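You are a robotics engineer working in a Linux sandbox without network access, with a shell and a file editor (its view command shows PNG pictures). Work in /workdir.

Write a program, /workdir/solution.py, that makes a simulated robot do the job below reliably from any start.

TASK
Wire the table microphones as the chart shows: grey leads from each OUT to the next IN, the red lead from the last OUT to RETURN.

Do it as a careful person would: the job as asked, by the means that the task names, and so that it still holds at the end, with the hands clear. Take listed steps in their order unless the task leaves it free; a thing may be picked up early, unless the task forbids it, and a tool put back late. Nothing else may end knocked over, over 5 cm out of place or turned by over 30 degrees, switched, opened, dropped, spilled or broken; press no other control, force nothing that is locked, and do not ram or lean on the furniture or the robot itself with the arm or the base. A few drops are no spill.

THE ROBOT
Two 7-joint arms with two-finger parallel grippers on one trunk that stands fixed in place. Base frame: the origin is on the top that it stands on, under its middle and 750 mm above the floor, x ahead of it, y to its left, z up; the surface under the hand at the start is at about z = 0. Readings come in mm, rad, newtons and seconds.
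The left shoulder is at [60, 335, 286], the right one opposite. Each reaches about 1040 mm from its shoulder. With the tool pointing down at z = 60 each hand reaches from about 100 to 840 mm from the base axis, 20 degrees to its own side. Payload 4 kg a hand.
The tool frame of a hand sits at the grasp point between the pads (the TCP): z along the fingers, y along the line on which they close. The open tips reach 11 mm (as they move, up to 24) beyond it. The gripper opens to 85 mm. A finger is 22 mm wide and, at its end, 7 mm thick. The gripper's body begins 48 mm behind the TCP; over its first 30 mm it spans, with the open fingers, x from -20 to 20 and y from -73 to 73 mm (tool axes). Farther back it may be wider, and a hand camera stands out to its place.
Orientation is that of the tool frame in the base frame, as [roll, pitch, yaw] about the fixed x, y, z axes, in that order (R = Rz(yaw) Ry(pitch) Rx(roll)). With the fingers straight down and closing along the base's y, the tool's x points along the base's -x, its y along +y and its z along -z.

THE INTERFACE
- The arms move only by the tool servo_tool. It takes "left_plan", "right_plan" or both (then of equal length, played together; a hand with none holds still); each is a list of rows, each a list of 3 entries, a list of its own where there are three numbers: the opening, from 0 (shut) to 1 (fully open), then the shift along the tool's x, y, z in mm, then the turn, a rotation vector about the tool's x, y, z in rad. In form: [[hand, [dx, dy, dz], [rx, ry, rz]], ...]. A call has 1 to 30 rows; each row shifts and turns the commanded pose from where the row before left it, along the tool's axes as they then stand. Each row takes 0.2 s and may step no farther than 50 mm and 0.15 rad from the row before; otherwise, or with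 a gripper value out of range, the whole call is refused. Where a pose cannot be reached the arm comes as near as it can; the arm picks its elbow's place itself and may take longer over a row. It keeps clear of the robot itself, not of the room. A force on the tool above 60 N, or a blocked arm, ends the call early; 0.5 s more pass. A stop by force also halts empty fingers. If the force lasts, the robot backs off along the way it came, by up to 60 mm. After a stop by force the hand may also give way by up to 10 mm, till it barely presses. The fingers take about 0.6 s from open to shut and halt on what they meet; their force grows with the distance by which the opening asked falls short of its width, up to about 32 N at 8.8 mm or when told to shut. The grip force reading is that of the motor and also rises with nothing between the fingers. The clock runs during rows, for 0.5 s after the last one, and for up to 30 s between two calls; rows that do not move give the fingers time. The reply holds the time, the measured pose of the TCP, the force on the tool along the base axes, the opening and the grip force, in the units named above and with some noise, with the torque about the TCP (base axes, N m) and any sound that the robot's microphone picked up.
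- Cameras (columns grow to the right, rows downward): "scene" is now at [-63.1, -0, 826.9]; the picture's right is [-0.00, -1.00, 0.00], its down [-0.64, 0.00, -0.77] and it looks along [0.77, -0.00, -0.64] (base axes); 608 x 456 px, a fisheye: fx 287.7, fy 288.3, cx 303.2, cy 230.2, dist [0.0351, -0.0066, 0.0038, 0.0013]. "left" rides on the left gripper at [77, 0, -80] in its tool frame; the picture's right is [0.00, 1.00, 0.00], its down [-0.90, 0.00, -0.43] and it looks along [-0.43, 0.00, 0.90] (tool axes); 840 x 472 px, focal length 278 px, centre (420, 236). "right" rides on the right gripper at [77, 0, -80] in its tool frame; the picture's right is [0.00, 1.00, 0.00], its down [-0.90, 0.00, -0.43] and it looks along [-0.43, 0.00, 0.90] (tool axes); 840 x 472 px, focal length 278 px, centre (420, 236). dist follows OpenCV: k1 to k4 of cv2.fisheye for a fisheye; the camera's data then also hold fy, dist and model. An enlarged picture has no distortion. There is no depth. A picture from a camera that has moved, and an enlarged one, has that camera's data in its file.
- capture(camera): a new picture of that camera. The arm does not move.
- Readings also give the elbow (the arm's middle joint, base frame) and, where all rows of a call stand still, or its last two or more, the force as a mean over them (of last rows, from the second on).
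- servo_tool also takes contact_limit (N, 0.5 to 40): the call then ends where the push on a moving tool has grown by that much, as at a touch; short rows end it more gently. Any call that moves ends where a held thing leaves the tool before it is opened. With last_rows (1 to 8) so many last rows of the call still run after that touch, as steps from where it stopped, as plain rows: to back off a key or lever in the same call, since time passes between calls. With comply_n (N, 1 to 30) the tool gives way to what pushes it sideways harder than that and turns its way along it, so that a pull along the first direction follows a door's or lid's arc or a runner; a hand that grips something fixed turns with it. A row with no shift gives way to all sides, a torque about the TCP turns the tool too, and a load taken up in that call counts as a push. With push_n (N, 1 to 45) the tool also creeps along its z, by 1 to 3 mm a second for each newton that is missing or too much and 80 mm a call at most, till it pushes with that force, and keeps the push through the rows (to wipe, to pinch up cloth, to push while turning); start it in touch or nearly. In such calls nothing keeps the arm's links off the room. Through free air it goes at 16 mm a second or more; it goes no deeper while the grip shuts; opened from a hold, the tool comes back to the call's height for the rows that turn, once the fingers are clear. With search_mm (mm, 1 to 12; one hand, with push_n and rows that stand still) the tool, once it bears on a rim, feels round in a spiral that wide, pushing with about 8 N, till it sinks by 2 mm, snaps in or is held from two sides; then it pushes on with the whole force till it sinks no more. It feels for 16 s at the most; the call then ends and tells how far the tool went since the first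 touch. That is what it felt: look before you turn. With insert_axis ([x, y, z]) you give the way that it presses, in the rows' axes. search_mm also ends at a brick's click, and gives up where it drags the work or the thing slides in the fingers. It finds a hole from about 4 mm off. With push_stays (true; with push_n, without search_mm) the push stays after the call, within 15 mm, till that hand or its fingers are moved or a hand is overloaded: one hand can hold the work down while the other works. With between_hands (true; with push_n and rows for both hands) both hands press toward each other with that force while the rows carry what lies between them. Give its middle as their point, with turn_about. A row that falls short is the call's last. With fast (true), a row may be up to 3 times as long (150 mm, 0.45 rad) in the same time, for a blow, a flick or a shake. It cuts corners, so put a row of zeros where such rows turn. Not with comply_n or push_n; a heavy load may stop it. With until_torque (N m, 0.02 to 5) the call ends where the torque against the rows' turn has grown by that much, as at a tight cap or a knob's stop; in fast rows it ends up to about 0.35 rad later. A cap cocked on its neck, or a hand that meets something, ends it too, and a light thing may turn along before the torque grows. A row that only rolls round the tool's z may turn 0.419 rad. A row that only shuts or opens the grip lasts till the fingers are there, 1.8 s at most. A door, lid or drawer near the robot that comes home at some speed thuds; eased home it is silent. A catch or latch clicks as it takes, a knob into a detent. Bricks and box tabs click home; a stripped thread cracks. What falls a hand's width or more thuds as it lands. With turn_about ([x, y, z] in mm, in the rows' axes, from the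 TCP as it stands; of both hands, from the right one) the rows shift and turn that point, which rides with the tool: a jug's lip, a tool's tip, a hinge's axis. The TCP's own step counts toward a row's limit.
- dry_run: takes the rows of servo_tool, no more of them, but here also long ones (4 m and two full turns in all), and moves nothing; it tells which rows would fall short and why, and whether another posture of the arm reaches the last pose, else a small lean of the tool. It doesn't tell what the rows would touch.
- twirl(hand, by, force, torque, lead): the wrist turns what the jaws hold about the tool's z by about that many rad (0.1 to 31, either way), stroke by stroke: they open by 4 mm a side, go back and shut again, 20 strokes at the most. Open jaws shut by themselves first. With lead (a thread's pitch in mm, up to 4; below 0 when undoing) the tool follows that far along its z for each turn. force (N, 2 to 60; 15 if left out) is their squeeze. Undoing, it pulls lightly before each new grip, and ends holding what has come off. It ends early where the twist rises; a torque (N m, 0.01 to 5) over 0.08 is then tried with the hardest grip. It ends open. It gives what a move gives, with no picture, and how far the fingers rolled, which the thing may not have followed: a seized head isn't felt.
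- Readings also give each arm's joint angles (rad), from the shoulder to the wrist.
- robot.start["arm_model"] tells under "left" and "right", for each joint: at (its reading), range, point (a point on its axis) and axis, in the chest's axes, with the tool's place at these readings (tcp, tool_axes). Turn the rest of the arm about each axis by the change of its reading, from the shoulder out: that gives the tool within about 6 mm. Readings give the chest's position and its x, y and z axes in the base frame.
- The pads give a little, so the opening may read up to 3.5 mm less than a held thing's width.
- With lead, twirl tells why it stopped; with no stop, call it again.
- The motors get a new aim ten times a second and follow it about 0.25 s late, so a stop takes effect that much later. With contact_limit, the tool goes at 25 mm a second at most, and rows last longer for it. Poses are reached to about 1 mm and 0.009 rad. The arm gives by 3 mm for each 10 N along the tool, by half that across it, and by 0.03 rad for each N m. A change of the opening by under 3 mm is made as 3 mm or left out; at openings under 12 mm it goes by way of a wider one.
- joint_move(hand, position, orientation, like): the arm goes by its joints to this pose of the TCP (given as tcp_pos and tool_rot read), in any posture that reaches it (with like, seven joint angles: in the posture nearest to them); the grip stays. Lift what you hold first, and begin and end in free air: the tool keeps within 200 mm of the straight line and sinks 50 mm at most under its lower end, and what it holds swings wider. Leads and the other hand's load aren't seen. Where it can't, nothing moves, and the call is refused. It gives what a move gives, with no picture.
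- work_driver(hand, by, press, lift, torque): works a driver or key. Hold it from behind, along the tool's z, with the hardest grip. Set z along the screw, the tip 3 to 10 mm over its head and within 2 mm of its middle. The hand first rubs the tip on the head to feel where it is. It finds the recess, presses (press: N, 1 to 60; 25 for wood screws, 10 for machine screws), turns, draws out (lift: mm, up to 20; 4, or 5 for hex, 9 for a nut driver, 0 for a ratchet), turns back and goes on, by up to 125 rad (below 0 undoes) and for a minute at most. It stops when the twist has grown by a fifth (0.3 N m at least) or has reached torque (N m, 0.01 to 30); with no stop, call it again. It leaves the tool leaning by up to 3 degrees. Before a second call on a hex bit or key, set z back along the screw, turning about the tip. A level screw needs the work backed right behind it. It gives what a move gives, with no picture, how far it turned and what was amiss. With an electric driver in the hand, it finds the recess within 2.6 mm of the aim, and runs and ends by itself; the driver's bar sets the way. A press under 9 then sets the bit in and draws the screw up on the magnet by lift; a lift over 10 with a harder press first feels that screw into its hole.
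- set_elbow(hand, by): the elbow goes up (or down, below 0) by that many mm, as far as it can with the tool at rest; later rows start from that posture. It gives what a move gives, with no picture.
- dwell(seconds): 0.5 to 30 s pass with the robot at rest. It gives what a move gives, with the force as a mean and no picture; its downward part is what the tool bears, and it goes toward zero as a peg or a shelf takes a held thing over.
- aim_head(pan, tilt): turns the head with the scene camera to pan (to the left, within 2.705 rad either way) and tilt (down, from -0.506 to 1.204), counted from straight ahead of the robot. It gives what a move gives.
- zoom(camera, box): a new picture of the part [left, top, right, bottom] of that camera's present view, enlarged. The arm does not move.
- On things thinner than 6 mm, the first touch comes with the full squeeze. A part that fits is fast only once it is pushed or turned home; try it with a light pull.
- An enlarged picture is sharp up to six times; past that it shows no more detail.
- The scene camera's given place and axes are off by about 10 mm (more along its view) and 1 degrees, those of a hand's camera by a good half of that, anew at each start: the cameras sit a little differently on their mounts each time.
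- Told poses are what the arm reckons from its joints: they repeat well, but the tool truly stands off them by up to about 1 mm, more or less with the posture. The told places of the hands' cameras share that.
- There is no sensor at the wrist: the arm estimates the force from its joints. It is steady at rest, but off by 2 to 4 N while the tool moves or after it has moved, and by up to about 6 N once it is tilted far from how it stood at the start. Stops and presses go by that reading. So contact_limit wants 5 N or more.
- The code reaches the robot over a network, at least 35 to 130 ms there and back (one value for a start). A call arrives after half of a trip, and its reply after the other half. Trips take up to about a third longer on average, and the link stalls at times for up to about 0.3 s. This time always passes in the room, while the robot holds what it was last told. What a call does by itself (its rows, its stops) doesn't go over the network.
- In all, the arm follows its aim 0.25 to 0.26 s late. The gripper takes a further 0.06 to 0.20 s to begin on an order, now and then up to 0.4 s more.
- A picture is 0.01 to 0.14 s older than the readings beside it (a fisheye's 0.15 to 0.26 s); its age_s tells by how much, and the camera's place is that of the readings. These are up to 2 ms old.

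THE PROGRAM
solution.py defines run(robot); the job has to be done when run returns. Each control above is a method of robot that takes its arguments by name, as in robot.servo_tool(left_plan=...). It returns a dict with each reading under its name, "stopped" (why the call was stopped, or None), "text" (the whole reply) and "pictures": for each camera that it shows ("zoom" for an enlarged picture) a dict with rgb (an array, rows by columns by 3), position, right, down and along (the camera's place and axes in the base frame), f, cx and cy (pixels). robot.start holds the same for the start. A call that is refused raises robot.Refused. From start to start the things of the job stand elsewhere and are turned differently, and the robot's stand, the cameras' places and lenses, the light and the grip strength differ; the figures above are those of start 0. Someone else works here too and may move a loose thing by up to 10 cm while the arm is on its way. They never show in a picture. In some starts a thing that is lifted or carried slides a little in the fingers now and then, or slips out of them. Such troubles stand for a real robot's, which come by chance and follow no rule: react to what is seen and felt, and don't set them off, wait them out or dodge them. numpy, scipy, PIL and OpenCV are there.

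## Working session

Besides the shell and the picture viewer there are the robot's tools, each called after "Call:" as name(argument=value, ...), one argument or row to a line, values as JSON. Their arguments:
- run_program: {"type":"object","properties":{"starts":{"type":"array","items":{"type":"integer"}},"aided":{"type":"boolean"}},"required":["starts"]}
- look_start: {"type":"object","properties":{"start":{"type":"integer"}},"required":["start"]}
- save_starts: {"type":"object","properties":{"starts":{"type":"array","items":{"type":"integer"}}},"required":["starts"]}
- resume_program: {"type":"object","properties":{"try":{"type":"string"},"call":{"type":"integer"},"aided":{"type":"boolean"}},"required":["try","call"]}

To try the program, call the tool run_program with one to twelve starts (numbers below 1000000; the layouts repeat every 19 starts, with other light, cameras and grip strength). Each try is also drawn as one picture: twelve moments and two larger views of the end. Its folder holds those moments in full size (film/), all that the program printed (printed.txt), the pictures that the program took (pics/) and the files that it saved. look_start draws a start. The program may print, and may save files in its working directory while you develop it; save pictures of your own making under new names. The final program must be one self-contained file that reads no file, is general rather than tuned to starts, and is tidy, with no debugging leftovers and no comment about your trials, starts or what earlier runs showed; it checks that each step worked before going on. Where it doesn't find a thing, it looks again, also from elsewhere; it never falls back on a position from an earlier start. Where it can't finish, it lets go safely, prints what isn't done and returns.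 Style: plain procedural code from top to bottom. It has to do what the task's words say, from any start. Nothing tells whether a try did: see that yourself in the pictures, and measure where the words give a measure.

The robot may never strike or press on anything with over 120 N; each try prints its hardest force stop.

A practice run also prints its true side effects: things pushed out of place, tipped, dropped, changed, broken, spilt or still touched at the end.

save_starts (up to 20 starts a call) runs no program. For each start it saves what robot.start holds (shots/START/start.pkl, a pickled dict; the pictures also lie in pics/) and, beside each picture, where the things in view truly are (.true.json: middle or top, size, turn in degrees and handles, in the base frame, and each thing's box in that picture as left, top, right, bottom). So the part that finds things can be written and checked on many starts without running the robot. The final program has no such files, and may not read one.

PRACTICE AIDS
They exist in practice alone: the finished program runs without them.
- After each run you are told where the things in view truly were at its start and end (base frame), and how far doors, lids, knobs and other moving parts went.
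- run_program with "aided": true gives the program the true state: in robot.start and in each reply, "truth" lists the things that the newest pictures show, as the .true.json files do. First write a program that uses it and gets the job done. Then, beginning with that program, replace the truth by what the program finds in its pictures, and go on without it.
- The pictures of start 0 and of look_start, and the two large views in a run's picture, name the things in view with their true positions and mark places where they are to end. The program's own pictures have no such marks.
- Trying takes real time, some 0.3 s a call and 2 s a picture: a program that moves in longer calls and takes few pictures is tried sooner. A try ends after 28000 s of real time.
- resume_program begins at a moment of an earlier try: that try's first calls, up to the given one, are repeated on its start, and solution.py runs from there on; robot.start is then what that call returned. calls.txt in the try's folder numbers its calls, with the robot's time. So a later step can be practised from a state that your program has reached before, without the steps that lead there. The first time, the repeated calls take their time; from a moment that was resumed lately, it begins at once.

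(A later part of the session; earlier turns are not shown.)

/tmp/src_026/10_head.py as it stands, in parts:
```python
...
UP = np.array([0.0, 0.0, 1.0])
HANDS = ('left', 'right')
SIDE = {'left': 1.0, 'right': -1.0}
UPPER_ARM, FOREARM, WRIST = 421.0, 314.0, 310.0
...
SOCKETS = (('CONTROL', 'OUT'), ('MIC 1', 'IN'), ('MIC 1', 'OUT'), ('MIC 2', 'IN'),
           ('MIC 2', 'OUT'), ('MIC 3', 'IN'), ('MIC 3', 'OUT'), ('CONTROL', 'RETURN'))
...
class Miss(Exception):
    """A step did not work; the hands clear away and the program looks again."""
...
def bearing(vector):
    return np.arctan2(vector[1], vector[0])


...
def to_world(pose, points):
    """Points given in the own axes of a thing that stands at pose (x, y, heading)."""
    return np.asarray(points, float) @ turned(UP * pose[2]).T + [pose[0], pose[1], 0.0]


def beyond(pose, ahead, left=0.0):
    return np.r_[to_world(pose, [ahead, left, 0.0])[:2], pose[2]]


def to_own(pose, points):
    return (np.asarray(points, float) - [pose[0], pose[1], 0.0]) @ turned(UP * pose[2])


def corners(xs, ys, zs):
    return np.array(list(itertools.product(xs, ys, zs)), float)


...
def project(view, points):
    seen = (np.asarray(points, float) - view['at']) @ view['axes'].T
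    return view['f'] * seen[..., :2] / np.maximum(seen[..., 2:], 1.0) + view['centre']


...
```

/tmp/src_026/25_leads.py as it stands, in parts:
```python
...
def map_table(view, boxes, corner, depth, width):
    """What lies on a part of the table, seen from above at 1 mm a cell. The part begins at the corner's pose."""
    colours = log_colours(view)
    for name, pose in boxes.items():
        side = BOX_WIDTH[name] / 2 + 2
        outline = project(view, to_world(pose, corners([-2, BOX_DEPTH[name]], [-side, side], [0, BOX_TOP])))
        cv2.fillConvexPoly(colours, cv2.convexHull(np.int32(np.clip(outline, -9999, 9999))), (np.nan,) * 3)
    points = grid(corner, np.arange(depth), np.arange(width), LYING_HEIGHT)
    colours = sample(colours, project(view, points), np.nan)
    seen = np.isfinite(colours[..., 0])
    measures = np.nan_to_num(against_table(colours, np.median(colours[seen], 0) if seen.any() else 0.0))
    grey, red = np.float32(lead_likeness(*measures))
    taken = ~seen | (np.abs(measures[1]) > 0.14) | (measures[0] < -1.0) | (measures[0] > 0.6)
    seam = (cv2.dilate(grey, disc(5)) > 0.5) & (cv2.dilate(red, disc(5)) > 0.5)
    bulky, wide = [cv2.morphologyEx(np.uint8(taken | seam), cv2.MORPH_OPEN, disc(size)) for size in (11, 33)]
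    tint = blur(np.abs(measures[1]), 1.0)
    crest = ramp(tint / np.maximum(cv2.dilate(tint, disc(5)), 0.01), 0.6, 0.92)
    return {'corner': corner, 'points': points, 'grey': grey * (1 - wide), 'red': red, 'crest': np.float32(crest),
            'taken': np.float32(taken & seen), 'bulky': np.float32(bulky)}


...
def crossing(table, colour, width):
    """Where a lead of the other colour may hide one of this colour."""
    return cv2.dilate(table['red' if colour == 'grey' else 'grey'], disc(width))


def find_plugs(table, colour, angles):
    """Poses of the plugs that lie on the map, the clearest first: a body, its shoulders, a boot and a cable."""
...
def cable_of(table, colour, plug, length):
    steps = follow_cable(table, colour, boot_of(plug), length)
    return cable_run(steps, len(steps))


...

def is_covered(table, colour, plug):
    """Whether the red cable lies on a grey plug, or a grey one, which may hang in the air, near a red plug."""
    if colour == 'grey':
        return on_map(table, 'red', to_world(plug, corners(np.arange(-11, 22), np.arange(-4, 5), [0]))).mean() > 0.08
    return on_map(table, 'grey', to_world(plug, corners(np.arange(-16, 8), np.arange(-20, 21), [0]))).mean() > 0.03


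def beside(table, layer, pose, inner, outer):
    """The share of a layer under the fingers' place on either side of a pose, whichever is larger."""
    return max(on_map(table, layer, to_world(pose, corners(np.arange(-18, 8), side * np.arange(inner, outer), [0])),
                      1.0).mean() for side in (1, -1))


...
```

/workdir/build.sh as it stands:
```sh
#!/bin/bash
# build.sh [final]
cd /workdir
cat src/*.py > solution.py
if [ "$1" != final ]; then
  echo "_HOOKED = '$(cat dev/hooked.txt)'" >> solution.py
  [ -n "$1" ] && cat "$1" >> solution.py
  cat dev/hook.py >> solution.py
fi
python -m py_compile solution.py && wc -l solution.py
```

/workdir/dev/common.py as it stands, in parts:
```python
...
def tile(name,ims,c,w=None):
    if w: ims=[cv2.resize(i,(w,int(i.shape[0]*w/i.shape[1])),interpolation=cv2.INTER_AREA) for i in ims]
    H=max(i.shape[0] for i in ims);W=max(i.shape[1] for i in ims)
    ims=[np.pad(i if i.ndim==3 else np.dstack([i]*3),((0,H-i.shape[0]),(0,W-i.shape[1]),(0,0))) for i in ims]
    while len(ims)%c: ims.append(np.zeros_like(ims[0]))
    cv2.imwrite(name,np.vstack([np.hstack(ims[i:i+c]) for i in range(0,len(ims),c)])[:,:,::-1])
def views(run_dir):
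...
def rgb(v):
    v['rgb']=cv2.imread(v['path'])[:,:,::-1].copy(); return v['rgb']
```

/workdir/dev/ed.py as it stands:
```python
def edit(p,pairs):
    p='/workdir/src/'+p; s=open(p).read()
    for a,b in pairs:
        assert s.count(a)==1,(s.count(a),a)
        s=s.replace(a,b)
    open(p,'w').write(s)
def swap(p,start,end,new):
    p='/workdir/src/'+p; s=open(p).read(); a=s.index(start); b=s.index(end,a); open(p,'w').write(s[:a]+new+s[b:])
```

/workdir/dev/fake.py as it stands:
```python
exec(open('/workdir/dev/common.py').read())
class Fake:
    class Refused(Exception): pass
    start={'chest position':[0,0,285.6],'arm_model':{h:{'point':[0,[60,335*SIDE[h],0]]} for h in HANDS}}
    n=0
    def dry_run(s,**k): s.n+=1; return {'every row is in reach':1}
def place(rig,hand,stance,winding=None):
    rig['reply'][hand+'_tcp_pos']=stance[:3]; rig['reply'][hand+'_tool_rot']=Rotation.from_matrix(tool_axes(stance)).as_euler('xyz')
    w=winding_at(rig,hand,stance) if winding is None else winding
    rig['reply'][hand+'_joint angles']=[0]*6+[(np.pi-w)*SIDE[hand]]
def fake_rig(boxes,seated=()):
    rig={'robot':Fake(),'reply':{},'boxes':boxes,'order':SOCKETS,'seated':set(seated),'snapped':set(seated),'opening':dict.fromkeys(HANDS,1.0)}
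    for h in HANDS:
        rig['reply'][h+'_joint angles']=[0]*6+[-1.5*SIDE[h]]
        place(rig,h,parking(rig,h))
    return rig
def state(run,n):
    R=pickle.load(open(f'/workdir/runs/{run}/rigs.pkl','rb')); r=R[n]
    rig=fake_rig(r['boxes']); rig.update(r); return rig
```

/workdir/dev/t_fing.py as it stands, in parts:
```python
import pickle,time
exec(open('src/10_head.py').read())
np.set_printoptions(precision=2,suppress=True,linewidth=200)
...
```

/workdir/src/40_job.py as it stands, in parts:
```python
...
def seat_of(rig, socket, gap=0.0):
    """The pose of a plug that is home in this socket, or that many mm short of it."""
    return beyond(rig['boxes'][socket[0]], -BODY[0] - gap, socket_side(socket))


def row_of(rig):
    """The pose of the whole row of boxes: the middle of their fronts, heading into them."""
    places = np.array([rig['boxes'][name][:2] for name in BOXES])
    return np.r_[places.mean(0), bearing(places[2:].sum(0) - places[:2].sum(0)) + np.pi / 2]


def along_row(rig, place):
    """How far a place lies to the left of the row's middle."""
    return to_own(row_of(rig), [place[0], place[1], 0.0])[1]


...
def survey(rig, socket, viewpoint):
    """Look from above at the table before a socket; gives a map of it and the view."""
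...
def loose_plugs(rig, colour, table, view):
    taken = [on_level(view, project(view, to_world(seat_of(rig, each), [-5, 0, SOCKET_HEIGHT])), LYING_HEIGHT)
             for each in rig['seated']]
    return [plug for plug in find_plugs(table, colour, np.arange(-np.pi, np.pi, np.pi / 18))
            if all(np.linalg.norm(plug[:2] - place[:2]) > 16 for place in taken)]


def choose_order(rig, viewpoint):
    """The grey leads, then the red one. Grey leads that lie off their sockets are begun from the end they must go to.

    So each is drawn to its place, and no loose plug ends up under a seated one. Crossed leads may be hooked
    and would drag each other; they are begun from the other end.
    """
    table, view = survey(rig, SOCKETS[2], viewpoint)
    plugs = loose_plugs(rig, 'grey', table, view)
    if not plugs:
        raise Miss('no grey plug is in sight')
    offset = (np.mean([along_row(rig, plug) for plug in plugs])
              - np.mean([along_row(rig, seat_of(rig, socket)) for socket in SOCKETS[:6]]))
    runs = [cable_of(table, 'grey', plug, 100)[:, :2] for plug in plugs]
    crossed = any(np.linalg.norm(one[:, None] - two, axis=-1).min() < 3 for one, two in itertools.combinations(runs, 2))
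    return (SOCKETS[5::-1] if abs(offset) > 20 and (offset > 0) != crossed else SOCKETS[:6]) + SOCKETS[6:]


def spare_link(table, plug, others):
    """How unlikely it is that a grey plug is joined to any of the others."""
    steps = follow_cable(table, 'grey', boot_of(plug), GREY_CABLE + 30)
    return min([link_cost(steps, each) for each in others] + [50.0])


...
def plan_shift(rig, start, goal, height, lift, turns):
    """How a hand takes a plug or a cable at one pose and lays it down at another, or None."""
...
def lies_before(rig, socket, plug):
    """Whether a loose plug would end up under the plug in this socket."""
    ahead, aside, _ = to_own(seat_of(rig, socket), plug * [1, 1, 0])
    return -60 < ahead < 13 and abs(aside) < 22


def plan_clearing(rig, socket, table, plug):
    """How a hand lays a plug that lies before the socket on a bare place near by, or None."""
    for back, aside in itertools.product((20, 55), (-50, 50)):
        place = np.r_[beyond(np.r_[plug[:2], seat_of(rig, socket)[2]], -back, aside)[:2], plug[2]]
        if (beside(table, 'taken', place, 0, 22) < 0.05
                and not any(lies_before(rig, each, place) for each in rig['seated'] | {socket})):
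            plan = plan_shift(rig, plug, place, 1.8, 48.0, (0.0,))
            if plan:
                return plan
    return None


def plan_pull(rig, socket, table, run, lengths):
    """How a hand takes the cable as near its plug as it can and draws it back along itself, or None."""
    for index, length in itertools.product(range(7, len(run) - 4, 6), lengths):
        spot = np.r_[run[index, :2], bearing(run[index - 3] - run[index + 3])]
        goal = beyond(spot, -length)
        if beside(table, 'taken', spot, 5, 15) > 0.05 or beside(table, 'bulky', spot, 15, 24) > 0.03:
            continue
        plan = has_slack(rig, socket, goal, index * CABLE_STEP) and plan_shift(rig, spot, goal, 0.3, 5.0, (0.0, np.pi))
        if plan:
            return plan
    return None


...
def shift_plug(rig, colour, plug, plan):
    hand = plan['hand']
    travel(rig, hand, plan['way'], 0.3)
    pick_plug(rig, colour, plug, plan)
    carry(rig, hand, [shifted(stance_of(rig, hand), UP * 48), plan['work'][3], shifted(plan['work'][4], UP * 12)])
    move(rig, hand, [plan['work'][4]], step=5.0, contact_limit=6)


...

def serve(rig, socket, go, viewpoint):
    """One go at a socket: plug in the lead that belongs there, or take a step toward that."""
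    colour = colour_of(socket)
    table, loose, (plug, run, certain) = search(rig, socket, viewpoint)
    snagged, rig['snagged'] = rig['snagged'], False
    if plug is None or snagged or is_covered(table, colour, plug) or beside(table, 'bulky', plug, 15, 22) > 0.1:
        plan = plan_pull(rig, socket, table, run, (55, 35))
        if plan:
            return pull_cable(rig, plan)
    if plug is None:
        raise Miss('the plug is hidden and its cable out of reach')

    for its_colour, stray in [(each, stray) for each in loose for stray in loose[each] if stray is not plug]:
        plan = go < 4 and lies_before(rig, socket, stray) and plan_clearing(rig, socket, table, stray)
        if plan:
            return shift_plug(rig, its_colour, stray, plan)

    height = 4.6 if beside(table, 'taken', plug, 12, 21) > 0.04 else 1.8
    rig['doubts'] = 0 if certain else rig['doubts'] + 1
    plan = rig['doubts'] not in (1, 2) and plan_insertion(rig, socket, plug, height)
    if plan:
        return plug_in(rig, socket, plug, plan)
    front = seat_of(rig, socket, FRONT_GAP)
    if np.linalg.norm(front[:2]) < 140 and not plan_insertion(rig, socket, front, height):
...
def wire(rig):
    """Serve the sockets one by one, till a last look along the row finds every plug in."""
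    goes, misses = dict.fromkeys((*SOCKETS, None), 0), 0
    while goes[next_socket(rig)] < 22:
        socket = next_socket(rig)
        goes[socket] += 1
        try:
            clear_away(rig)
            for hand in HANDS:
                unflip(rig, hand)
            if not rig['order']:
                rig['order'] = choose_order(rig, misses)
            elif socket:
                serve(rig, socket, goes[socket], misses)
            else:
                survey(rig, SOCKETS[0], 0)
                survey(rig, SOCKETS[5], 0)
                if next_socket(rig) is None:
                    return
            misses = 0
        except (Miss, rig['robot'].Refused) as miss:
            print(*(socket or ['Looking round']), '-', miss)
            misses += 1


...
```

View /tmp/v.png

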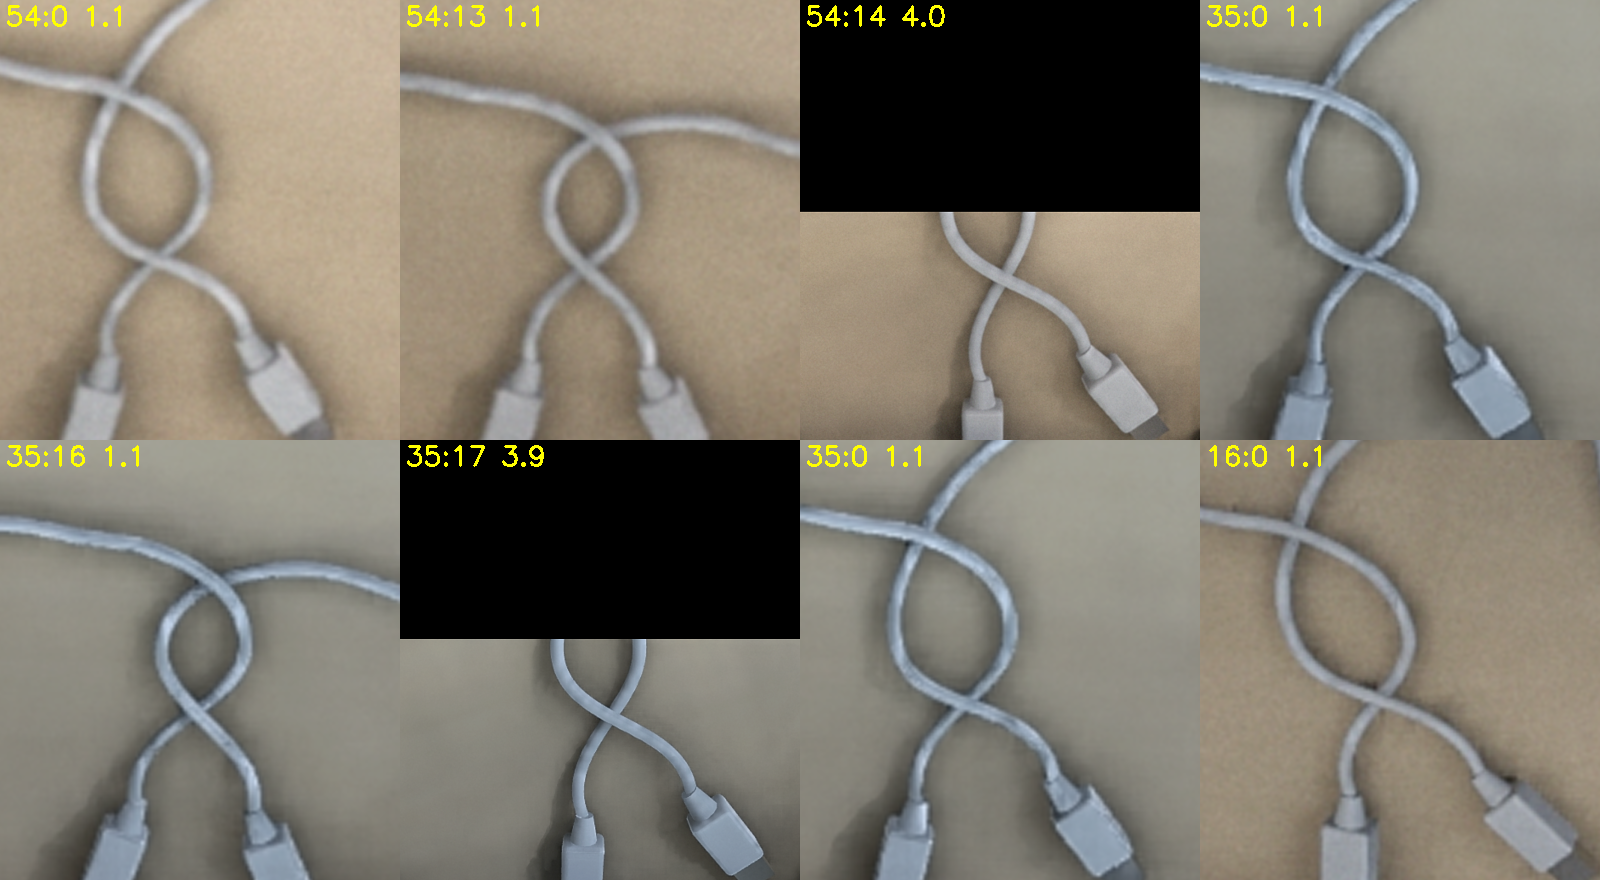

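```bash
cd /workdir; cat > /tmp/e.py <<'E'
exec(open('dev/ed.py').read())
edit('25_leads.py',[("""            'taken': np.float32(taken & seen), 'bulky': np.float32(bulky)}""","""            'light': np.float32(measures[0]), 'taken': np.float32(taken & seen), 'bulky': np.float32(bulky)}"""),
("def is_covered(table, colour, plug):",'''def crossed_pair(table, plugs):
    """Two grey plugs whose cables cross, the upper one first, or None. The lower cable is shaded at the crossing."""
    runs = [cable_of(table, 'grey', plug, 120) * [1, 1, 0] for plug in plugs]
    for pair in itertools.combinations(range(len(plugs)), 2):
        for meeting in np.argwhere(np.linalg.norm(runs[pair[0]][:, None] - runs[pair[1]], axis=-1) < 2.2):
            lights = [on_map(table, 'light', runs[each][max(step - 2, 0):step + 3]).mean()
                      for each, step in zip(pair, meeting)]
            return plugs[pair[np.argmax(lights)]], plugs[pair[np.argmin(lights)]]
    return None


def is_covered(table, colour, plug):''')])
swap('40_job.py','def choose_order(','def spare_link(','')
swap('40_job.py','def plan_clearing(','def plan_pull(','''def plan_clearing(rig, table, plug, places, sockets):
    """How a hand lays a plug on the first of these places that is bare and not before the sockets, or None."""
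    for place in places:
        if beside(table, 'taken', place, 0, 22) < 0.05 and not any(lies_before(rig, each, place) for each in sockets):
            plan = plan_shift(rig, plug, place, 1.8, 48.0, (0.0,))
            if plan:
                return plan
    return None


''')
edit('40_job.py',[("""        plan = go < 4 and lies_before(rig, socket, stray) and plan_clearing(rig, socket, table, stray)
        if plan:
""","""        spots = to_world(np.r_[stray[:2], seat_of(rig, socket)[2]], corners((-20, -55), (-50, 50), [0]))
        plan = (go < 4 and lies_before(rig, socket, stray)
                and plan_clearing(rig, table, stray, spots + [0, 0, stray[2]], rig['seated'] | {socket}))
        if plan:
"""),
("def serve(rig, socket, go, viewpoint):",'''def sort_out(rig, go, viewpoint):
    """Lift a grey lead off another that it crosses, or else settle the order: the grey leads, then the red one.

    The grey ones are begun from the end where a lead lies on top. If none does, they are begun from the end that
    they must go to, so that no loose plug ends up under a seated one.
    """
    table, _ = survey(rig, SOCKETS[2], viewpoint)
    plugs = find_plugs(table, 'grey', ALL_ROUND)
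    if not plugs:
        raise Miss('no grey plug is in sight')
    offset = (np.mean([along_row(rig, plug) for plug in plugs])
              - np.mean([along_row(rig, seat_of(rig, socket)) for socket in SOCKETS[:6]]))
    backward, pair = offset > 20, crossed_pair(table, plugs)
    if pair:
        upper, lower = pair
        aside = -45 * np.sign(to_own(lower, upper * [1, 1, 0])[1])
        plan = go < 4 and plan_clearing(rig, table, upper, [beyond(lower, -back, aside) for back in (10, 35, 55)], SOCKETS)
        if plan:
            return shift_plug(rig, 'grey', upper, plan)
        backward = along_row(rig, upper) < along_row(rig, lower)
    rig['order'] = (SOCKETS[5::-1] if backward else SOCKETS[:6]) + SOCKETS[6:]


def serve(rig, socket, go, viewpoint):'''),
("rig['order'] = choose_order(rig, misses)","sort_out(rig, goes[socket], misses)"),
("find_plugs(table, colour, np.arange(-np.pi, np.pi, np.pi / 18))","find_plugs(table, colour, ALL_ROUND)")])
edit('10_head.py',[("HANDS = ('left', 'right')\n","ALL_ROUND = np.arange(-np.pi, np.pi, np.pi / 18)\nHANDS = ('left', 'right')\n")])
E
python /tmp/e.py; sed -i 's/choose_order/sort_out crossed_pair/' dev/hooked.txt; ./build.sh
cat > dev/t_ord.py <<'E'
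exec(open('/workdir/dev/fake.py').read())
_om=on_map
for run in sys.argv[1:]:
    run,_,i=run.partition(':')
    v=views('/workdir/runs/'+run)[int(i or 0)]; rgb(v); rig=fake_rig(v['boxes'])
    row=row_of(rig); m=to_own(row,v['target'])
    table=map_table(v,rig['boxes'],beyond(row,m[0]-200,m[1]-350),420,700)
    plugs=loose_plugs(rig,'grey',table,v)
    offset = (np.mean([along_row(rig, plug) for plug in plugs]) - np.mean([along_row(rig, seat_of(rig, socket)) for socket in SOCKETS[:6]]))
    L=[]
    def on_map(t,l,p,o=0.0):
        r=_om(t,l,p,o)
        if l=='light': L.append(r.round(2))
        return r
    print(run,i,len(plugs),round(offset),crossed_pair(table,plugs),*L)
E
python dev/t_ord.py $(ls runs | grep "^02[569]_") 029_start54:13 029_start54:15 029_start54:17 026_start35:22 026_start35:20 026_start35:18
```

```text
1412 solution.py
025_start12  6 60 None
025_start18  6 66 None
025_start24  6 41 None
025_start26  6 78 None
025_start32  6 81 None
025_start35  6 87 (array([399.54,  -2.58,  -0.98]), array([339.32, -16.52,  -1.68])) [0.15 0.09 0.1  0.11 0.14] [-0.14 -0.07  0.16  0.03 -0.06]
026_start20  7 -44 (array([131.71,  87.98,   2.08]), array([158.01,  22.7 ,   5.05])) [-0.15 -0.02  0.02] [ 0.01 -0.01 -0.03 -0.06 -0.05]
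026_start22  6 -7 None
026_start23  6 31 None
026_start26  6 78 None
026_start27  6 35 None
026_start28  6 -17 None
026_start33  6 19 None
026_start35  6 89 (array([398.98,  -2.46,  -0.98]), array([338.83, -17.44,  -1.68])) [-0.14 -0.04  0.05 -0.04  0.05] [ 0.1   0.06 -0.01  0.02  0.09]
029_start19  6 -6 (array([500.9 ,  15.53,   4.86]), array([465.  ,  93.53,   5.21])) [0.16 0.18 0.13 0.14 0.13] [0.15 0.12 0.13]
029_start21  5 70 None
029_start25  6 9 None
029_start29  6 17 (array([509.91,  -2.93,  -1.21]), array([477.91,  93.74,   1.23])) [0.05 0.07 0.04] [-0.    0.02  0.    0.08  0.07]
029_start30  6 5 (array([327.5 , -85.64,  -0.02]), array([ 327.28, -134.65,   -0.2 ])) [-0.06 -0.17 -0.28 -0.16 -0.05] [ 0.   -0.14 -0.24 -0.33 -0.34]
029_start34  6 12 (array([277.16,  34.77,  -0.03]), array([356.4 ,  41.33,   0.14])) [0.09 0.   0.   0.02 0.02] [0.   0.05 0.07]
029_start36  6 9 None
029_start54  6 89 (array([397.19,  -0.97,  -0.97]), array([337.23, -16.68,  -1.67])) [0.12 0.1  0.07 0.03 0.1 ] [-0.07 -0.09  0.06 -0.04 -0.06]
029_start54 13 3 -61 (array([389.77, -14.78,  -1.18]), array([334.81, -16.84,  -1.88])) [0.08 0.05 0.03 0.02 0.05] [-0.11 -0.16  0.03 -0.08 -0.01]
029_start54 15 3 -103 (array([313.12, -22.39,  -2.06]), array([284.19,   2.57,  -2.23])) [-0.08 -0.14  0.09  0.06 -0.33] [0.04 0.12 0.17 0.17 0.14]
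029_start54 17 3 -75 (array([352.8 ,   6.95,  -1.71]), array([323.6 ,  11.88,  -2.06])) [-0.09 -0.03  0.14 -0.06 -0.05] [0.   0.1  0.15 0.12 0.03]
026_start35 22 3 -71 (array([357.06,  45.31,  -1.51]), array([313.19,  76.87,  -2.21])) [ 0.12 -0.02  0.1   0.19  0.05] [0.34 0.37 0.22 0.19 0.18]
026_start35 20 3 -75 (array([353.93,   7.17,  -1.69]), array([320.42,  15.29,  -2.21])) [-0.15 -0.24  0.1   0.02 -0.14] [0.16 0.11 0.09 0.12 0.18]
026_start35 18 3 -98 (array([318.28, -19.8 ,  -2.04]), array([289.87,   4.64,  -2.21])) [-0.14 -0.17  0.09  0.03 -0.02] [0.22 0.17 0.2  0.18 0.16]
```

```bash
cd /workdir; cat > dev/v_runs.py <<'E'
exec(open('/workdir/dev/fake.py').read())
ims=[]
for run in sys.argv[1:]:
    run,_,i=run.partition(':')
    v=views('/workdir/runs/'+run)[int(i or 0)]; im=rgb(v).copy(); rig=fake_rig(v['boxes'])
    row=row_of(rig); m=to_own(row,v['target'])
    table=map_table(v,rig['boxes'],beyond(row,m[0]-200,m[1]-350),420,700)
    plugs=loose_plugs(rig,'grey',table,v)
    for k,p in enumerate(plugs):
        c=[(255,0,0),(0,200,0),(0,0,255),(255,0,255),(0,200,200),(255,128,0),(0,0,0)][k%7]
        for q in project(v,cable_of(table,'grey',p,120)*[1,1,0]+[0,0,5.5])[::2]: cv2.circle(im,tuple(np.int32(q+.5)),1,c,-1)
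        cv2.circle(im,tuple(np.int32(project(v,np.r_[p[:2],5.5]))),4,c,1)
    cv2.putText(im,run,(5,25),0,0.7,(255,255,0),2); ims.append(im[:380])
tile('/tmp/v.png',ims,2)
E
python dev/v_runs.py 026_start20 029_start19 029_start29 029_start30 029_start34 029_start21
```

```text
(no output)
```

View /tmp/v.png

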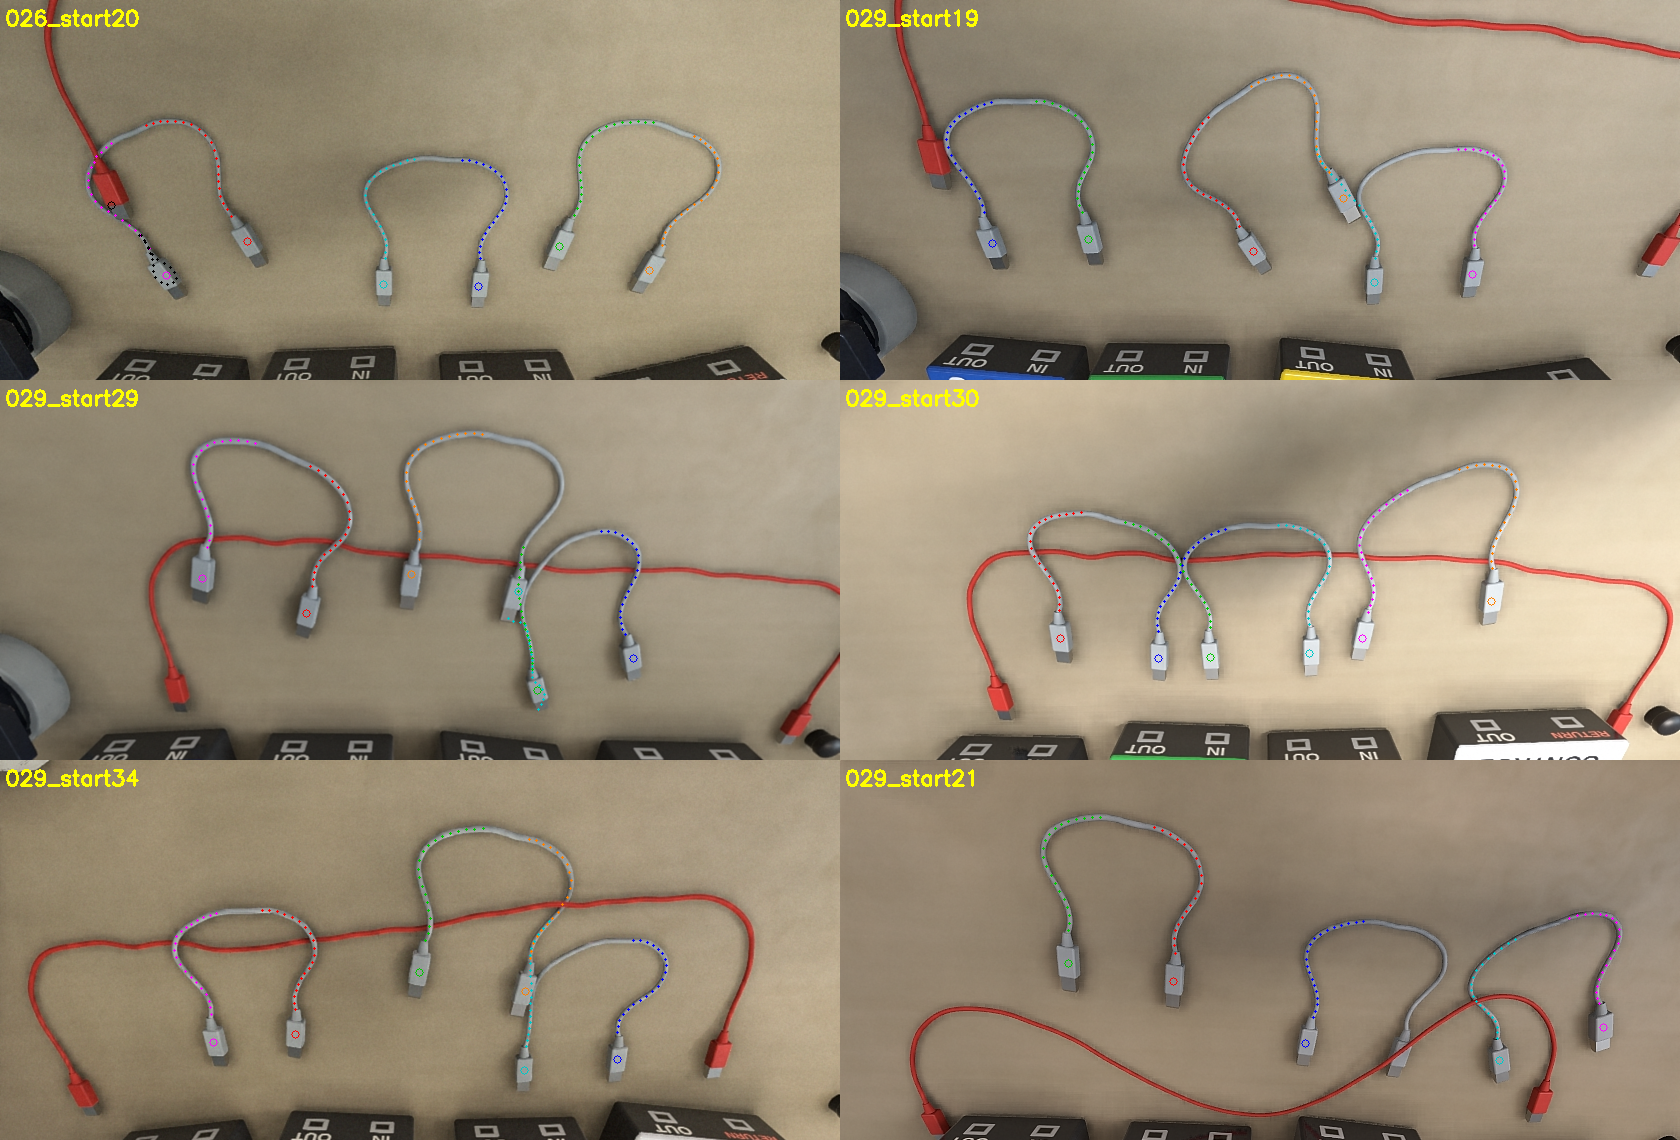

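```bash
cd /workdir; cat > /tmp/e.py <<'E'
exec(open('dev/ed.py').read())
swap('25_leads.py','def crossed_pair(','def is_covered(','''def crossed_pair(table, plugs):
    """Two grey plugs whose cables cross, the upper one first, or None. The lower cable is shaded at the crossing."""
    runs = [cable_of(table, 'grey', plug, 130) * [1, 1, 0] for plug in plugs]
    for pair in itertools.combinations(range(len(plugs)), 2):
        gaps = np.linalg.norm(runs[pair[0]][3:-3, None] - runs[pair[1]][3:-3], axis=-1)
        for meeting in np.argwhere(gaps < 2.2)[:1]:
            parts = [runs[each][step:step + 7] for each, step in zip(pair, meeting)]
            slant = abs(np.sin(bearing(parts[0][-1] - parts[0][0]) - bearing(parts[1][-1] - parts[1][0])))
            lights = [on_map(table, 'light', part).mean() for part in parts]
            if slant > 0.8 and on_map(table, 'bulky', np.array(parts)).mean() < 0.3:
                return plugs[pair[np.argmax(lights)]], plugs[pair[np.argmin(lights)]]
    return None


''')
E
python /tmp/e.py; ./build.sh; sed -i "s/if l=='light': L.append(r.round(2))/if l=='light': L.append((r.mean().round(2),round(sys._getframe(1).f_locals.get('slant') or sys._getframe(2).f_locals.get('slant'),2)))/" dev/t_ord.py
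python dev/t_ord.py $(ls runs | grep "^02[3569]_") 029_start54:13 029_start54:15 029_start54:17 026_start35:22 026_start35:20 026_start35:18 | grep "(" | sed 's/np.float[0-9]*//g; s/array//g'
```

```text
1415 solution.py
023_start10  6 43 (([511.68,  -2.44,  -1.19]), ([477.81,  93.6 ,   1.25])) ((0.09), (0.85)) ((-0.16), (0.85))
023_start15  5 62 None ((0.05), (0.0)) ((0.07), (0.0))
023_start16  6 80 (([398.66,  -1.25,  -0.98]), ([339.43, -14.43,  -1.68])) ((0.09), (0.93)) ((0.03), (0.93))
025_start35  6 87 (([399.54,  -2.58,  -0.98]), ([339.32, -16.52,  -1.68])) ((0.13), (0.93)) ((-0.02), (0.93))
026_start20  7 -44 None ((-0.03), (0.08)) ((-0.01), (0.08))
026_start35  6 89 (([398.98,  -2.46,  -0.98]), ([338.83, -17.44,  -1.68])) ((-0.01), (0.91)) ((0.06), (0.91))
029_start19  6 -6 None ((0.15), (0.06)) ((0.15), (0.06))
029_start29  6 17 None ((0.09), (0.0)) ((0.05), (0.0))
029_start30  6 5 None ((-0.11), (0.71)) ((-0.17), (0.71))
029_start34  6 12 None ((0.08), (0.03)) ((0.07), (0.03))
029_start54  6 89 (([397.19,  -0.97,  -0.97]), ([337.23, -16.68,  -1.67])) ((0.09), (0.93)) ((-0.03), (0.93))
029_start54 13 3 -61 (([389.77, -14.78,  -1.18]), ([334.81, -16.84,  -1.88])) ((0.06), (1.0)) ((-0.06), (1.0))
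029_start54 15 3 -103 (([313.12, -22.39,  -2.06]), ([284.19,   2.57,  -2.23])) ((-0.09), (0.92)) ((0.11), (0.92))
029_start54 17 3 -75 (([352.8 ,   6.95,  -1.71]), ([323.6 ,  11.88,  -2.06])) ((-0.01), (0.86)) ((0.06), (0.86))
026_start35 22 3 -71 (([357.06,  45.31,  -1.51]), ([313.19,  76.87,  -2.21])) ((0.11), (0.99)) ((0.23), (0.99))
026_start35 20 3 -75 (([353.93,   7.17,  -1.69]), ([320.42,  15.29,  -2.21])) ((-0.08), (0.86)) ((0.17), (0.86))
026_start35 18 3 -98 (([318.28, -19.8 ,  -2.04]), ([289.87,   4.64,  -2.21])) ((-0.03), (0.89)) ((0.18), (0.89))
```

```bash
cd /workdir; cat > /tmp/e.py <<'E'
exec(open('dev/ed.py').read())
edit('25_leads.py',[("""            if slant > 0.8 and on_map(table, 'bulky', np.array(parts)).mean() < 0.3:
""","""            if slant > 0.8 and np.cos(plugs[pair[0]][2] - plugs[pair[1]][2]) > 0:
""")])
E
python /tmp/e.py; ./build.sh; grep -n "def review_box" -A14 src/40_job.py | head -5; awk '/> serve \(MIC 1,OUT\)/{c=1} c' runs/029_start30/log.txt | awk '/> push_home/,/< push_home/' | cut -c1-170 | sed 's/ el \[.*q \[[^]]*\]//' | head -40; awk '/> serve \(MIC 1,OUT\)/{c=1} c' runs/029_start36/log.txt | awk '/> push_home/,/< push_home/' | cut -c1-170 | sed 's/ el \[.*q \[[^]]*\]//' | head -20;  grep "> serve\|MISS\|> pull\|> shift" runs/029_start30/log.txt | cut -c1-100
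```

```text
1415 solution.py
60:def review_box(rig, view, name):
61-    """Bring a box's pose up to date, and see whether the plugs that snapped into it are still there."""
62-    pose, plugged = rig['boxes'][name], [each for each in rig['snapped'] if each[0] == name]
63-    found = find_box(view, name, pose)
64-    if found is not None and (not plugged or np.linalg.norm(found[:2] - pose[:2]) > 12):
  > push_home right (MIC 1,OUT) 0.25 2.39
    #98 R 5 [373.2 -0.8 50.8] F [-3 -0 -2] w [15.1]  
    #99 R 27 contact_limit=20 [385.9 -1.1 51.3] F [-2 -0 -1] w [0] stopped in row 9 (right hand): the held thing left the tool 
    #100 R 2 [384.7 -0.4 48.7] F [-2 -1 -1] w [0]  
    #101 R 20 contact_limit=20 [398.3 -1.6 48] F [-3 -1 -0] w [0] stopped in row 18 (right hand): LIMIT 
    #102 R 12 contact_limit=30 [404.2 -4.6 46.7] F [-23 -6 2] w [0]  
  < push_home False
  > push_home left (MIC 1,IN) 0.25 2.19
    #312 L 5 [376.2 51.8 49.7] F [-1 0 1] w [15.1]  
    #313 L 2 [376.4 51.7 51] F [-0 0 0] w [14.8]  
    #314 L 27 contact_limit=20 [393.9 53.5 50.9] F [-2 0 0] w [14.8] stopped in row 19 (left hand): LIMIT snap
  < push_home True
  > push_home right (MIC 1,OUT) 0.25 1.89
    #344 R 5 [385 -12.8 50.4] F [-1 -1 -2] w [14.8]  
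    #345 R 2 [383.9 -12.7 50.6] F [-2 -2 -2] w [14.8]  
    #346 R 27 contact_limit=20 [402.6 -11.5 50.5] F [-3 -1 -1] w [14.8] stopped in row 20 (right hand): LIMIT snap
  < push_home True
  > push_home left (MIC 2,IN) 0.25 2.69
    #373 L 5 [360.2 -80.5 51.2] F [-1 0 0] w [14.8]  
    #374 L 27 contact_limit=20 [379.2 -81.9 51.3] F [-1 -0 -2] w [14.8] stopped in row 21 (left hand): LIMIT snap
  < push_home True
  > push_home right (MIC 2,OUT) 0.25 2.29
    #400 R 5 [360 -146.6 50.9] F [-0 -0 -1] w [15.1]  
    #401 R 2 [360 -146.7 51] F [-0 0 -1] w [15.1]  
    #402 R 2 [359.2 -146.8 50] F [-1 -1 -1] w [15.1]  
    #403 R 2 [359.3 -147.1 50.8] F [-2 -1 -3] w [15.1]  
    #404 R 27 contact_limit=20 [379 -150.1 50.5] F [-2 -3 -2] w [14.8] stopped in row 20 (right hand): LIMIT snap
  < push_home True
  > push_home left (MIC 3,IN) 0.25 2.39
    #432 L 5 [367.7 -256.6 50.7] F [-1 -1 0] w [15.1]  
    #433 L 2 [367.9 -257.6 51.2] F [-1 1 1] w [15.1]  
    #434 L 27 contact_limit=20 [387.7 -259.9 51] F [-1 -1 -1] w [15.1] stopped in row 25 (left hand): LIMIT snap
  < push_home True
  > push_home right (MIC 3,OUT) 0.1 2.92
    #460 R 5 [372.1 -325.2 50.7] F [-1 0 -2] w [15.1]  
    #461 R 2 [371.8 -325.1 50] F [-2 -2 -1] w [15.1]  
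    #462 R 2 [372 -326 50.2] F [-2 -1 -0] w [15.1]  
    #463 R 27 contact_limit=20 [389.6 -326.9 50.5] F [-3 0 -2] w [14.8] stopped in row 20 (right hand): LIMIT snap
  < push_home True
  > push_home left (CONTROL,RETURN) 0.1 1.42
  > push_home right (MIC 1,OUT) 0.25 2.49
    #127 R 5 [358.5 -5.3 51.1] F [-1 -0 -2] w [14.7]  
    #128 R 27 contact_limit=20 [372.6 -7.1 49.6] F [2 -1 -5] w [14.7] stopped in row 18 (right hand): LIMIT 
    #129 R 18 contact_limit=30 [377.5 -8.9 49.4] F [5 -2 -6] w [14.7] stopped in row 14 (right hand): LIMIT 
  < push_home False
  > push_home right (MIC 1,OUT) 0.25 1.79
    #158 R 5 [363.7 -9.9 50.3] F [1 0 -2] w [15.1]  
    #159 R 28 contact_limit=20 [384.5 -10.2 50.1] F [-1 -1 -2] w [14.7] stopped in row 22 (right hand): LIMIT snap
  < push_home True
  > push_home left (MIC 1,IN) 0.25 2.09
    #186 L 5 [367.4 54 50.8] F [-1 1 0] w [15.1]  
    #187 L 2 [367.4 54 50.9] F [-1 1 -0] w [15.1]  
    #188 L 2 [366.1 52.6 51] F [-1 1 0] w [15.1]  
    #189 L 2 [367.6 52.7 50.3] F [-2 0 1] w [15.1]  
    #190 L 2 [366 53.7 50.3] F [-1 -1 1] w [15.1]  
    #191 L 28 contact_limit=20 [372.4 54 48.5] F [-3 0 0] w [15.1] stopped in row 12 (left hand): LIMIT 
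    #192 L 2 [374.2 53.9 52.7] F [-2 1 -1] w [15.1]  
    #193 L 23 contact_limit=20 [381.4 53.8 53.5] F [-1 1 -0] w [15.1] stopped in row 13 (left hand): LIMIT 
    #194 L 18 contact_limit=30 [390.7 53.4 54.1] F [3 0 -2] w [14.7] stopped in row 17 (left hand): LIMIT snap
  < push_home True
> serve (CONTROL,OUT) 1 0
> serve (MIC 1,IN) 1 0
> serve (MIC 1,OUT) 1 0
< serve MISS the plug did not snap in
> serve (MIC 1,OUT) 2 1
< serve MISS a plug has come out of its socket
> serve (MIC 1,IN) 2 2
  > pull_cable
> serve (MIC 1,IN) 3 0
  > pull_cable
> serve (MIC 1,IN) 4 0
  > pull_cable
> serve (MIC 1,IN) 5 0
  > pull_cable
> serve (MIC 1,IN) 6 0
  > pull_cable
> serve (MIC 1,IN) 7 0
  > pull_cable
> serve (MIC 1,IN) 8 0
  > pull_cable
> serve (MIC 1,IN) 9 0
  > pull_cable
> serve (MIC 1,IN) 10 0
  > pull_cable
> serve (MIC 1,IN) 11 0
  > pull_cable
> serve (MIC 1,IN) 12 0
  > pull_cable
> serve (MIC 1,IN) 13 0
> serve (MIC 1,OUT) 3 0
> serve (MIC 2,IN) 1 0
> serve (MIC 2,OUT) 1 0
> serve (MIC 3,IN) 1 0
> serve (MIC 3,OUT) 1 0
> serve (CONTROL,RETURN) 1 0
  > pull_cable
> serve (CONTROL,RETURN) 2 0
```

Call:
run_program(
  starts=[54,35,73,92],
)

```text
start 54: the program ran to its end; ended at 535 s after 329 calls; force stops 0; side effects: none; picture: runs/030_start54/film.png
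truly, at the start (base frame, mm): short grey lead middle [571.0, 117.0, 3.0]; grey plug middle [633.0, 52.0, 7.0], turned -166.0 degrees; grey plug middle [545.0, 31.0, 7.0], turned -166.0 degrees; short grey lead middle [380.0, 91.0, 4.0]; grey plug middle [460.0, 62.0, 7.0], turned -141.0 degrees; grey plug middle [399.0, 0.0, 7.0], turned -141.0 degrees; short grey lead middle [306.0, 63.0, 4.0]; grey plug middle [337.0, -16.0, 7.0], turned 169.0 degrees; grey plug middle [248.0, -11.0, 7.0], turned 170.0 degrees; long red lead middle [523.0, 205.0, 2.0]; red plug middle [805.0, 18.0, 7.0], turned 168.0 degrees; red plug middle [190.0, 154.0, 7.0], turned 168.0 degrees; green table microphone middle [303.0, -138.0, 126.0], turned 180.0 degrees; yellow table microphone middle [469.0, -132.0, 126.0], turned 172.0 degrees; wiring chart middle [405.0, -337.0, 133.0], turned -179.0 degrees; blue table microphone middle [116.0, -148.0, 126.0], turned 176.0 degrees
truly, at the end (base frame, mm): short grey lead middle [567.0, 38.0, 19.0]; grey plug middle [619.0, -35.0, 29.0], turned -174.0 degrees; grey plug middle [515.0, -43.0, 30.0], turned 172.0 degrees; short grey lead middle [372.0, 30.0, 18.0]; grey plug middle [450.0, -34.0, 30.0], turned 172.0 degrees; grey plug middle [336.0, -43.0, 30.0], turned -179.0 degrees; short grey lead middle [243.0, 12.0, 25.0]; grey plug middle [271.0, -43.0, 30.0], turned 177.0 degrees; grey plug middle [169.0, -78.0, 30.0], turned 164.0 degrees; long red lead middle [430.0, 90.0, 7.0]; red plug middle [700.0, -32.0, 30.0], turned -176.0 degrees; red plug middle [105.0, -61.0, 30.0], turned 165.0 degrees; wiring chart middle [405.0, -337.0, 133.0], turned -179.0 degrees; yellow table microphone middle [469.0, -132.0, 126.0], turned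 172.0 degrees; green table microphone middle [303.0, -138.0, 126.0], turned -180.0 degrees
All eight plugs are in.
real 470 cpu 86

start 35: the program ran to its end; ended at 506 s after 343 calls; force stops 0; side effects: none; picture: runs/030_start35/film.png
truly, at the start (base frame, mm): short grey lead middle [571.0, 117.0, 3.0]; grey plug middle [633.0, 52.0, 7.0], turned -166.0 degrees; grey plug middle [545.0, 31.0, 7.0], turned -166.0 degrees; short grey lead middle [380.0, 91.0, 4.0]; grey plug middle [460.0, 62.0, 7.0], turned -141.0 degrees; grey plug middle [399.0, 0.0, 7.0], turned -141.0 degrees; short grey lead middle [306.0, 63.0, 4.0]; grey plug middle [337.0, -16.0, 7.0], turned 169.0 degrees; grey plug middle [248.0, -11.0, 7.0], turned 170.0 degrees; long red lead middle [523.0, 205.0, 2.0]; red plug middle [805.0, 18.0, 7.0], turned 168.0 degrees; red plug middle [190.0, 154.0, 7.0], turned 168.0 degrees; yellow table microphone middle [469.0, -132.0, 126.0], turned 172.0 degrees; green table microphone middle [303.0, -138.0, 126.0], turned 180.0 degrees; wiring chart middle [405.0, -337.0, 133.0], turned -179.0 degrees; control unit middle [664.0, -110.0, 39.0], turned -177.0 degrees
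truly, at the end (base frame, mm): short grey lead middle [569.0, 37.0, 21.0]; grey plug middle [620.0, -36.0, 30.0], turned -177.0 degrees; grey plug middle [515.0, -43.0, 30.0], turned 172.0 degrees; short grey lead middle [396.0, 37.0, 21.0]; grey plug middle [450.0, -34.0, 30.0], turned 172.0 degrees; grey plug middle [336.0, -43.0, 30.0], turned -180.0 degrees; short grey lead middle [221.0, 15.0, 20.0]; grey plug middle [270.0, -44.0, 30.0], turned -180.0 degrees; grey plug middle [168.0, -79.0, 30.0], turned 165.0 degrees; long red lead middle [429.0, 91.0, 7.0]; red plug middle [700.0, -31.0, 30.0], turned -177.0 degrees; red plug middle [105.0, -62.0, 30.0], turned 165.0 degrees; wiring chart middle [405.0, -337.0, 133.0], turned -179.0 degrees; yellow table microphone middle [469.0, -132.0, 126.0], turned 172.0 degrees; green table microphone middle [303.0, -138.0, 126.0], turned -180.0 degrees
All eight plugs are in.
real 453 cpu 85

start 73: the program ran to its end; ended at 511 s after 339 calls; force stops 0; side effects: none; picture: runs/030_start73/film.png
truly, at the start (base frame, mm): short grey lead middle [571.0, 117.0, 3.0]; grey plug middle [633.0, 52.0, 7.0], turned -166.0 degrees; grey plug middle [545.0, 31.0, 7.0], turned -166.0 degrees; short grey lead middle [380.0, 91.0, 4.0]; grey plug middle [460.0, 62.0, 7.0], turned -141.0 degrees; grey plug middle [399.0, 0.0, 7.0], turned -141.0 degrees; short grey lead middle [306.0, 63.0, 4.0]; grey plug middle [337.0, -16.0, 7.0], turned 169.0 degrees; grey plug middle [248.0, -11.0, 7.0], turned 170.0 degrees; long red lead middle [523.0, 205.0, 2.0]; red plug middle [805.0, 18.0, 7.0], turned 168.0 degrees; red plug middle [190.0, 154.0, 7.0], turned 168.0 degrees; wiring chart middle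 [405.0, -337.0, 133.0], turned -179.0 degrees; yellow table microphone middle [469.0, -132.0, 126.0], turned 172.0 degrees; green table microphone middle [303.0, -138.0, 126.0], turned 180.0 degrees; control unit middle [664.0, -110.0, 39.0], turned -177.0 degrees
truly, at the end (base frame, mm): short grey lead middle [569.0, 37.0, 20.0]; grey plug middle [620.0, -36.0, 30.0], turned -177.0 degrees; grey plug middle [515.0, -43.0, 30.0], turned 172.0 degrees; short grey lead middle [395.0, 37.0, 20.0]; grey plug middle [450.0, -34.0, 30.0], turned 172.0 degrees; grey plug middle [336.0, -43.0, 30.0], turned -180.0 degrees; short grey lead middle [221.0, 15.0, 20.0]; grey plug middle [270.0, -43.0, 30.0], turned -180.0 degrees; grey plug middle [168.0, -79.0, 30.0], turned 165.0 degrees; long red lead middle [427.0, 90.0, 7.0]; red plug middle [700.0, -31.0, 30.0], turned -177.0 degrees; red plug middle [104.0, -62.0, 30.0], turned 166.0 degrees; wiring chart middle [405.0, -337.0, 133.0], turned -179.0 degrees; yellow table microphone middle [469.0, -132.0, 126.0], turned 172.0 degrees; green table microphone middle [303.0, -138.0, 126.0], turned 180.0 degrees
All eight plugs are in.
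real 445 cpu 88

start 92: the program ran to its end; ended at 527 s after 336 calls; force stops 0; side effects: none; picture: runs/030_start92/film.png
truly, at the start (base frame, mm): short grey lead middle [571.0, 117.0, 3.0]; grey plug middle [633.0, 52.0, 7.0], turned -166.0 degrees; grey plug middle [545.0, 31.0, 7.0], turned -166.0 degrees; short grey lead middle [380.0, 91.0, 4.0]; grey plug middle [460.0, 62.0, 7.0], turned -141.0 degrees; grey plug middle [399.0, 0.0, 7.0], turned -141.0 degrees; short grey lead middle [306.0, 63.0, 4.0]; grey plug middle [337.0, -16.0, 7.0], turned 169.0 degrees; grey plug middle [248.0, -11.0, 7.0], turned 170.0 degrees; long red lead middle [523.0, 205.0, 2.0]; red plug middle [805.0, 18.0, 7.0], turned 168.0 degrees; red plug middle [190.0, 154.0, 7.0], turned 168.0 degrees; yellow table microphone middle [469.0, -132.0, 126.0], turned 172.0 degrees; wiring chart middle [405.0, -337.0, 133.0], turned -179.0 degrees; green table microphone middle [303.0, -138.0, 126.0], turned 180.0 degrees; control unit middle [664.0, -110.0, 39.0], turned -177.0 degrees
truly, at the end (base frame, mm): short grey lead middle [569.0, 37.0, 20.0]; grey plug middle [620.0, -36.0, 30.0], turned -177.0 degrees; grey plug middle [515.0, -43.0, 30.0], turned 172.0 degrees; short grey lead middle [396.0, 37.0, 21.0]; grey plug middle [450.0, -34.0, 30.0], turned 172.0 degrees; grey plug middle [336.0, -44.0, 30.0], turned 180.0 degrees; short grey lead middle [222.0, 14.0, 20.0]; grey plug middle [270.0, -43.0, 30.0], turned -180.0 degrees; grey plug middle [169.0, -81.0, 30.0], turned 164.0 degrees; long red lead middle [431.0, 88.0, 7.0]; red plug middle [700.0, -31.0, 30.0], turned -177.0 degrees; red plug middle [105.0, -63.0, 30.0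], turned 164.0 degrees; wiring chart middle [405.0, -337.0, 133.0], turned -179.0 degrees; yellow table microphone middle [469.0, -132.0, 126.0], turned 172.0 degrees; green table microphone middle [303.0, -138.0, 126.0], turned 180.0 degrees
All eight plugs are in.
real 455 cpu 87
```

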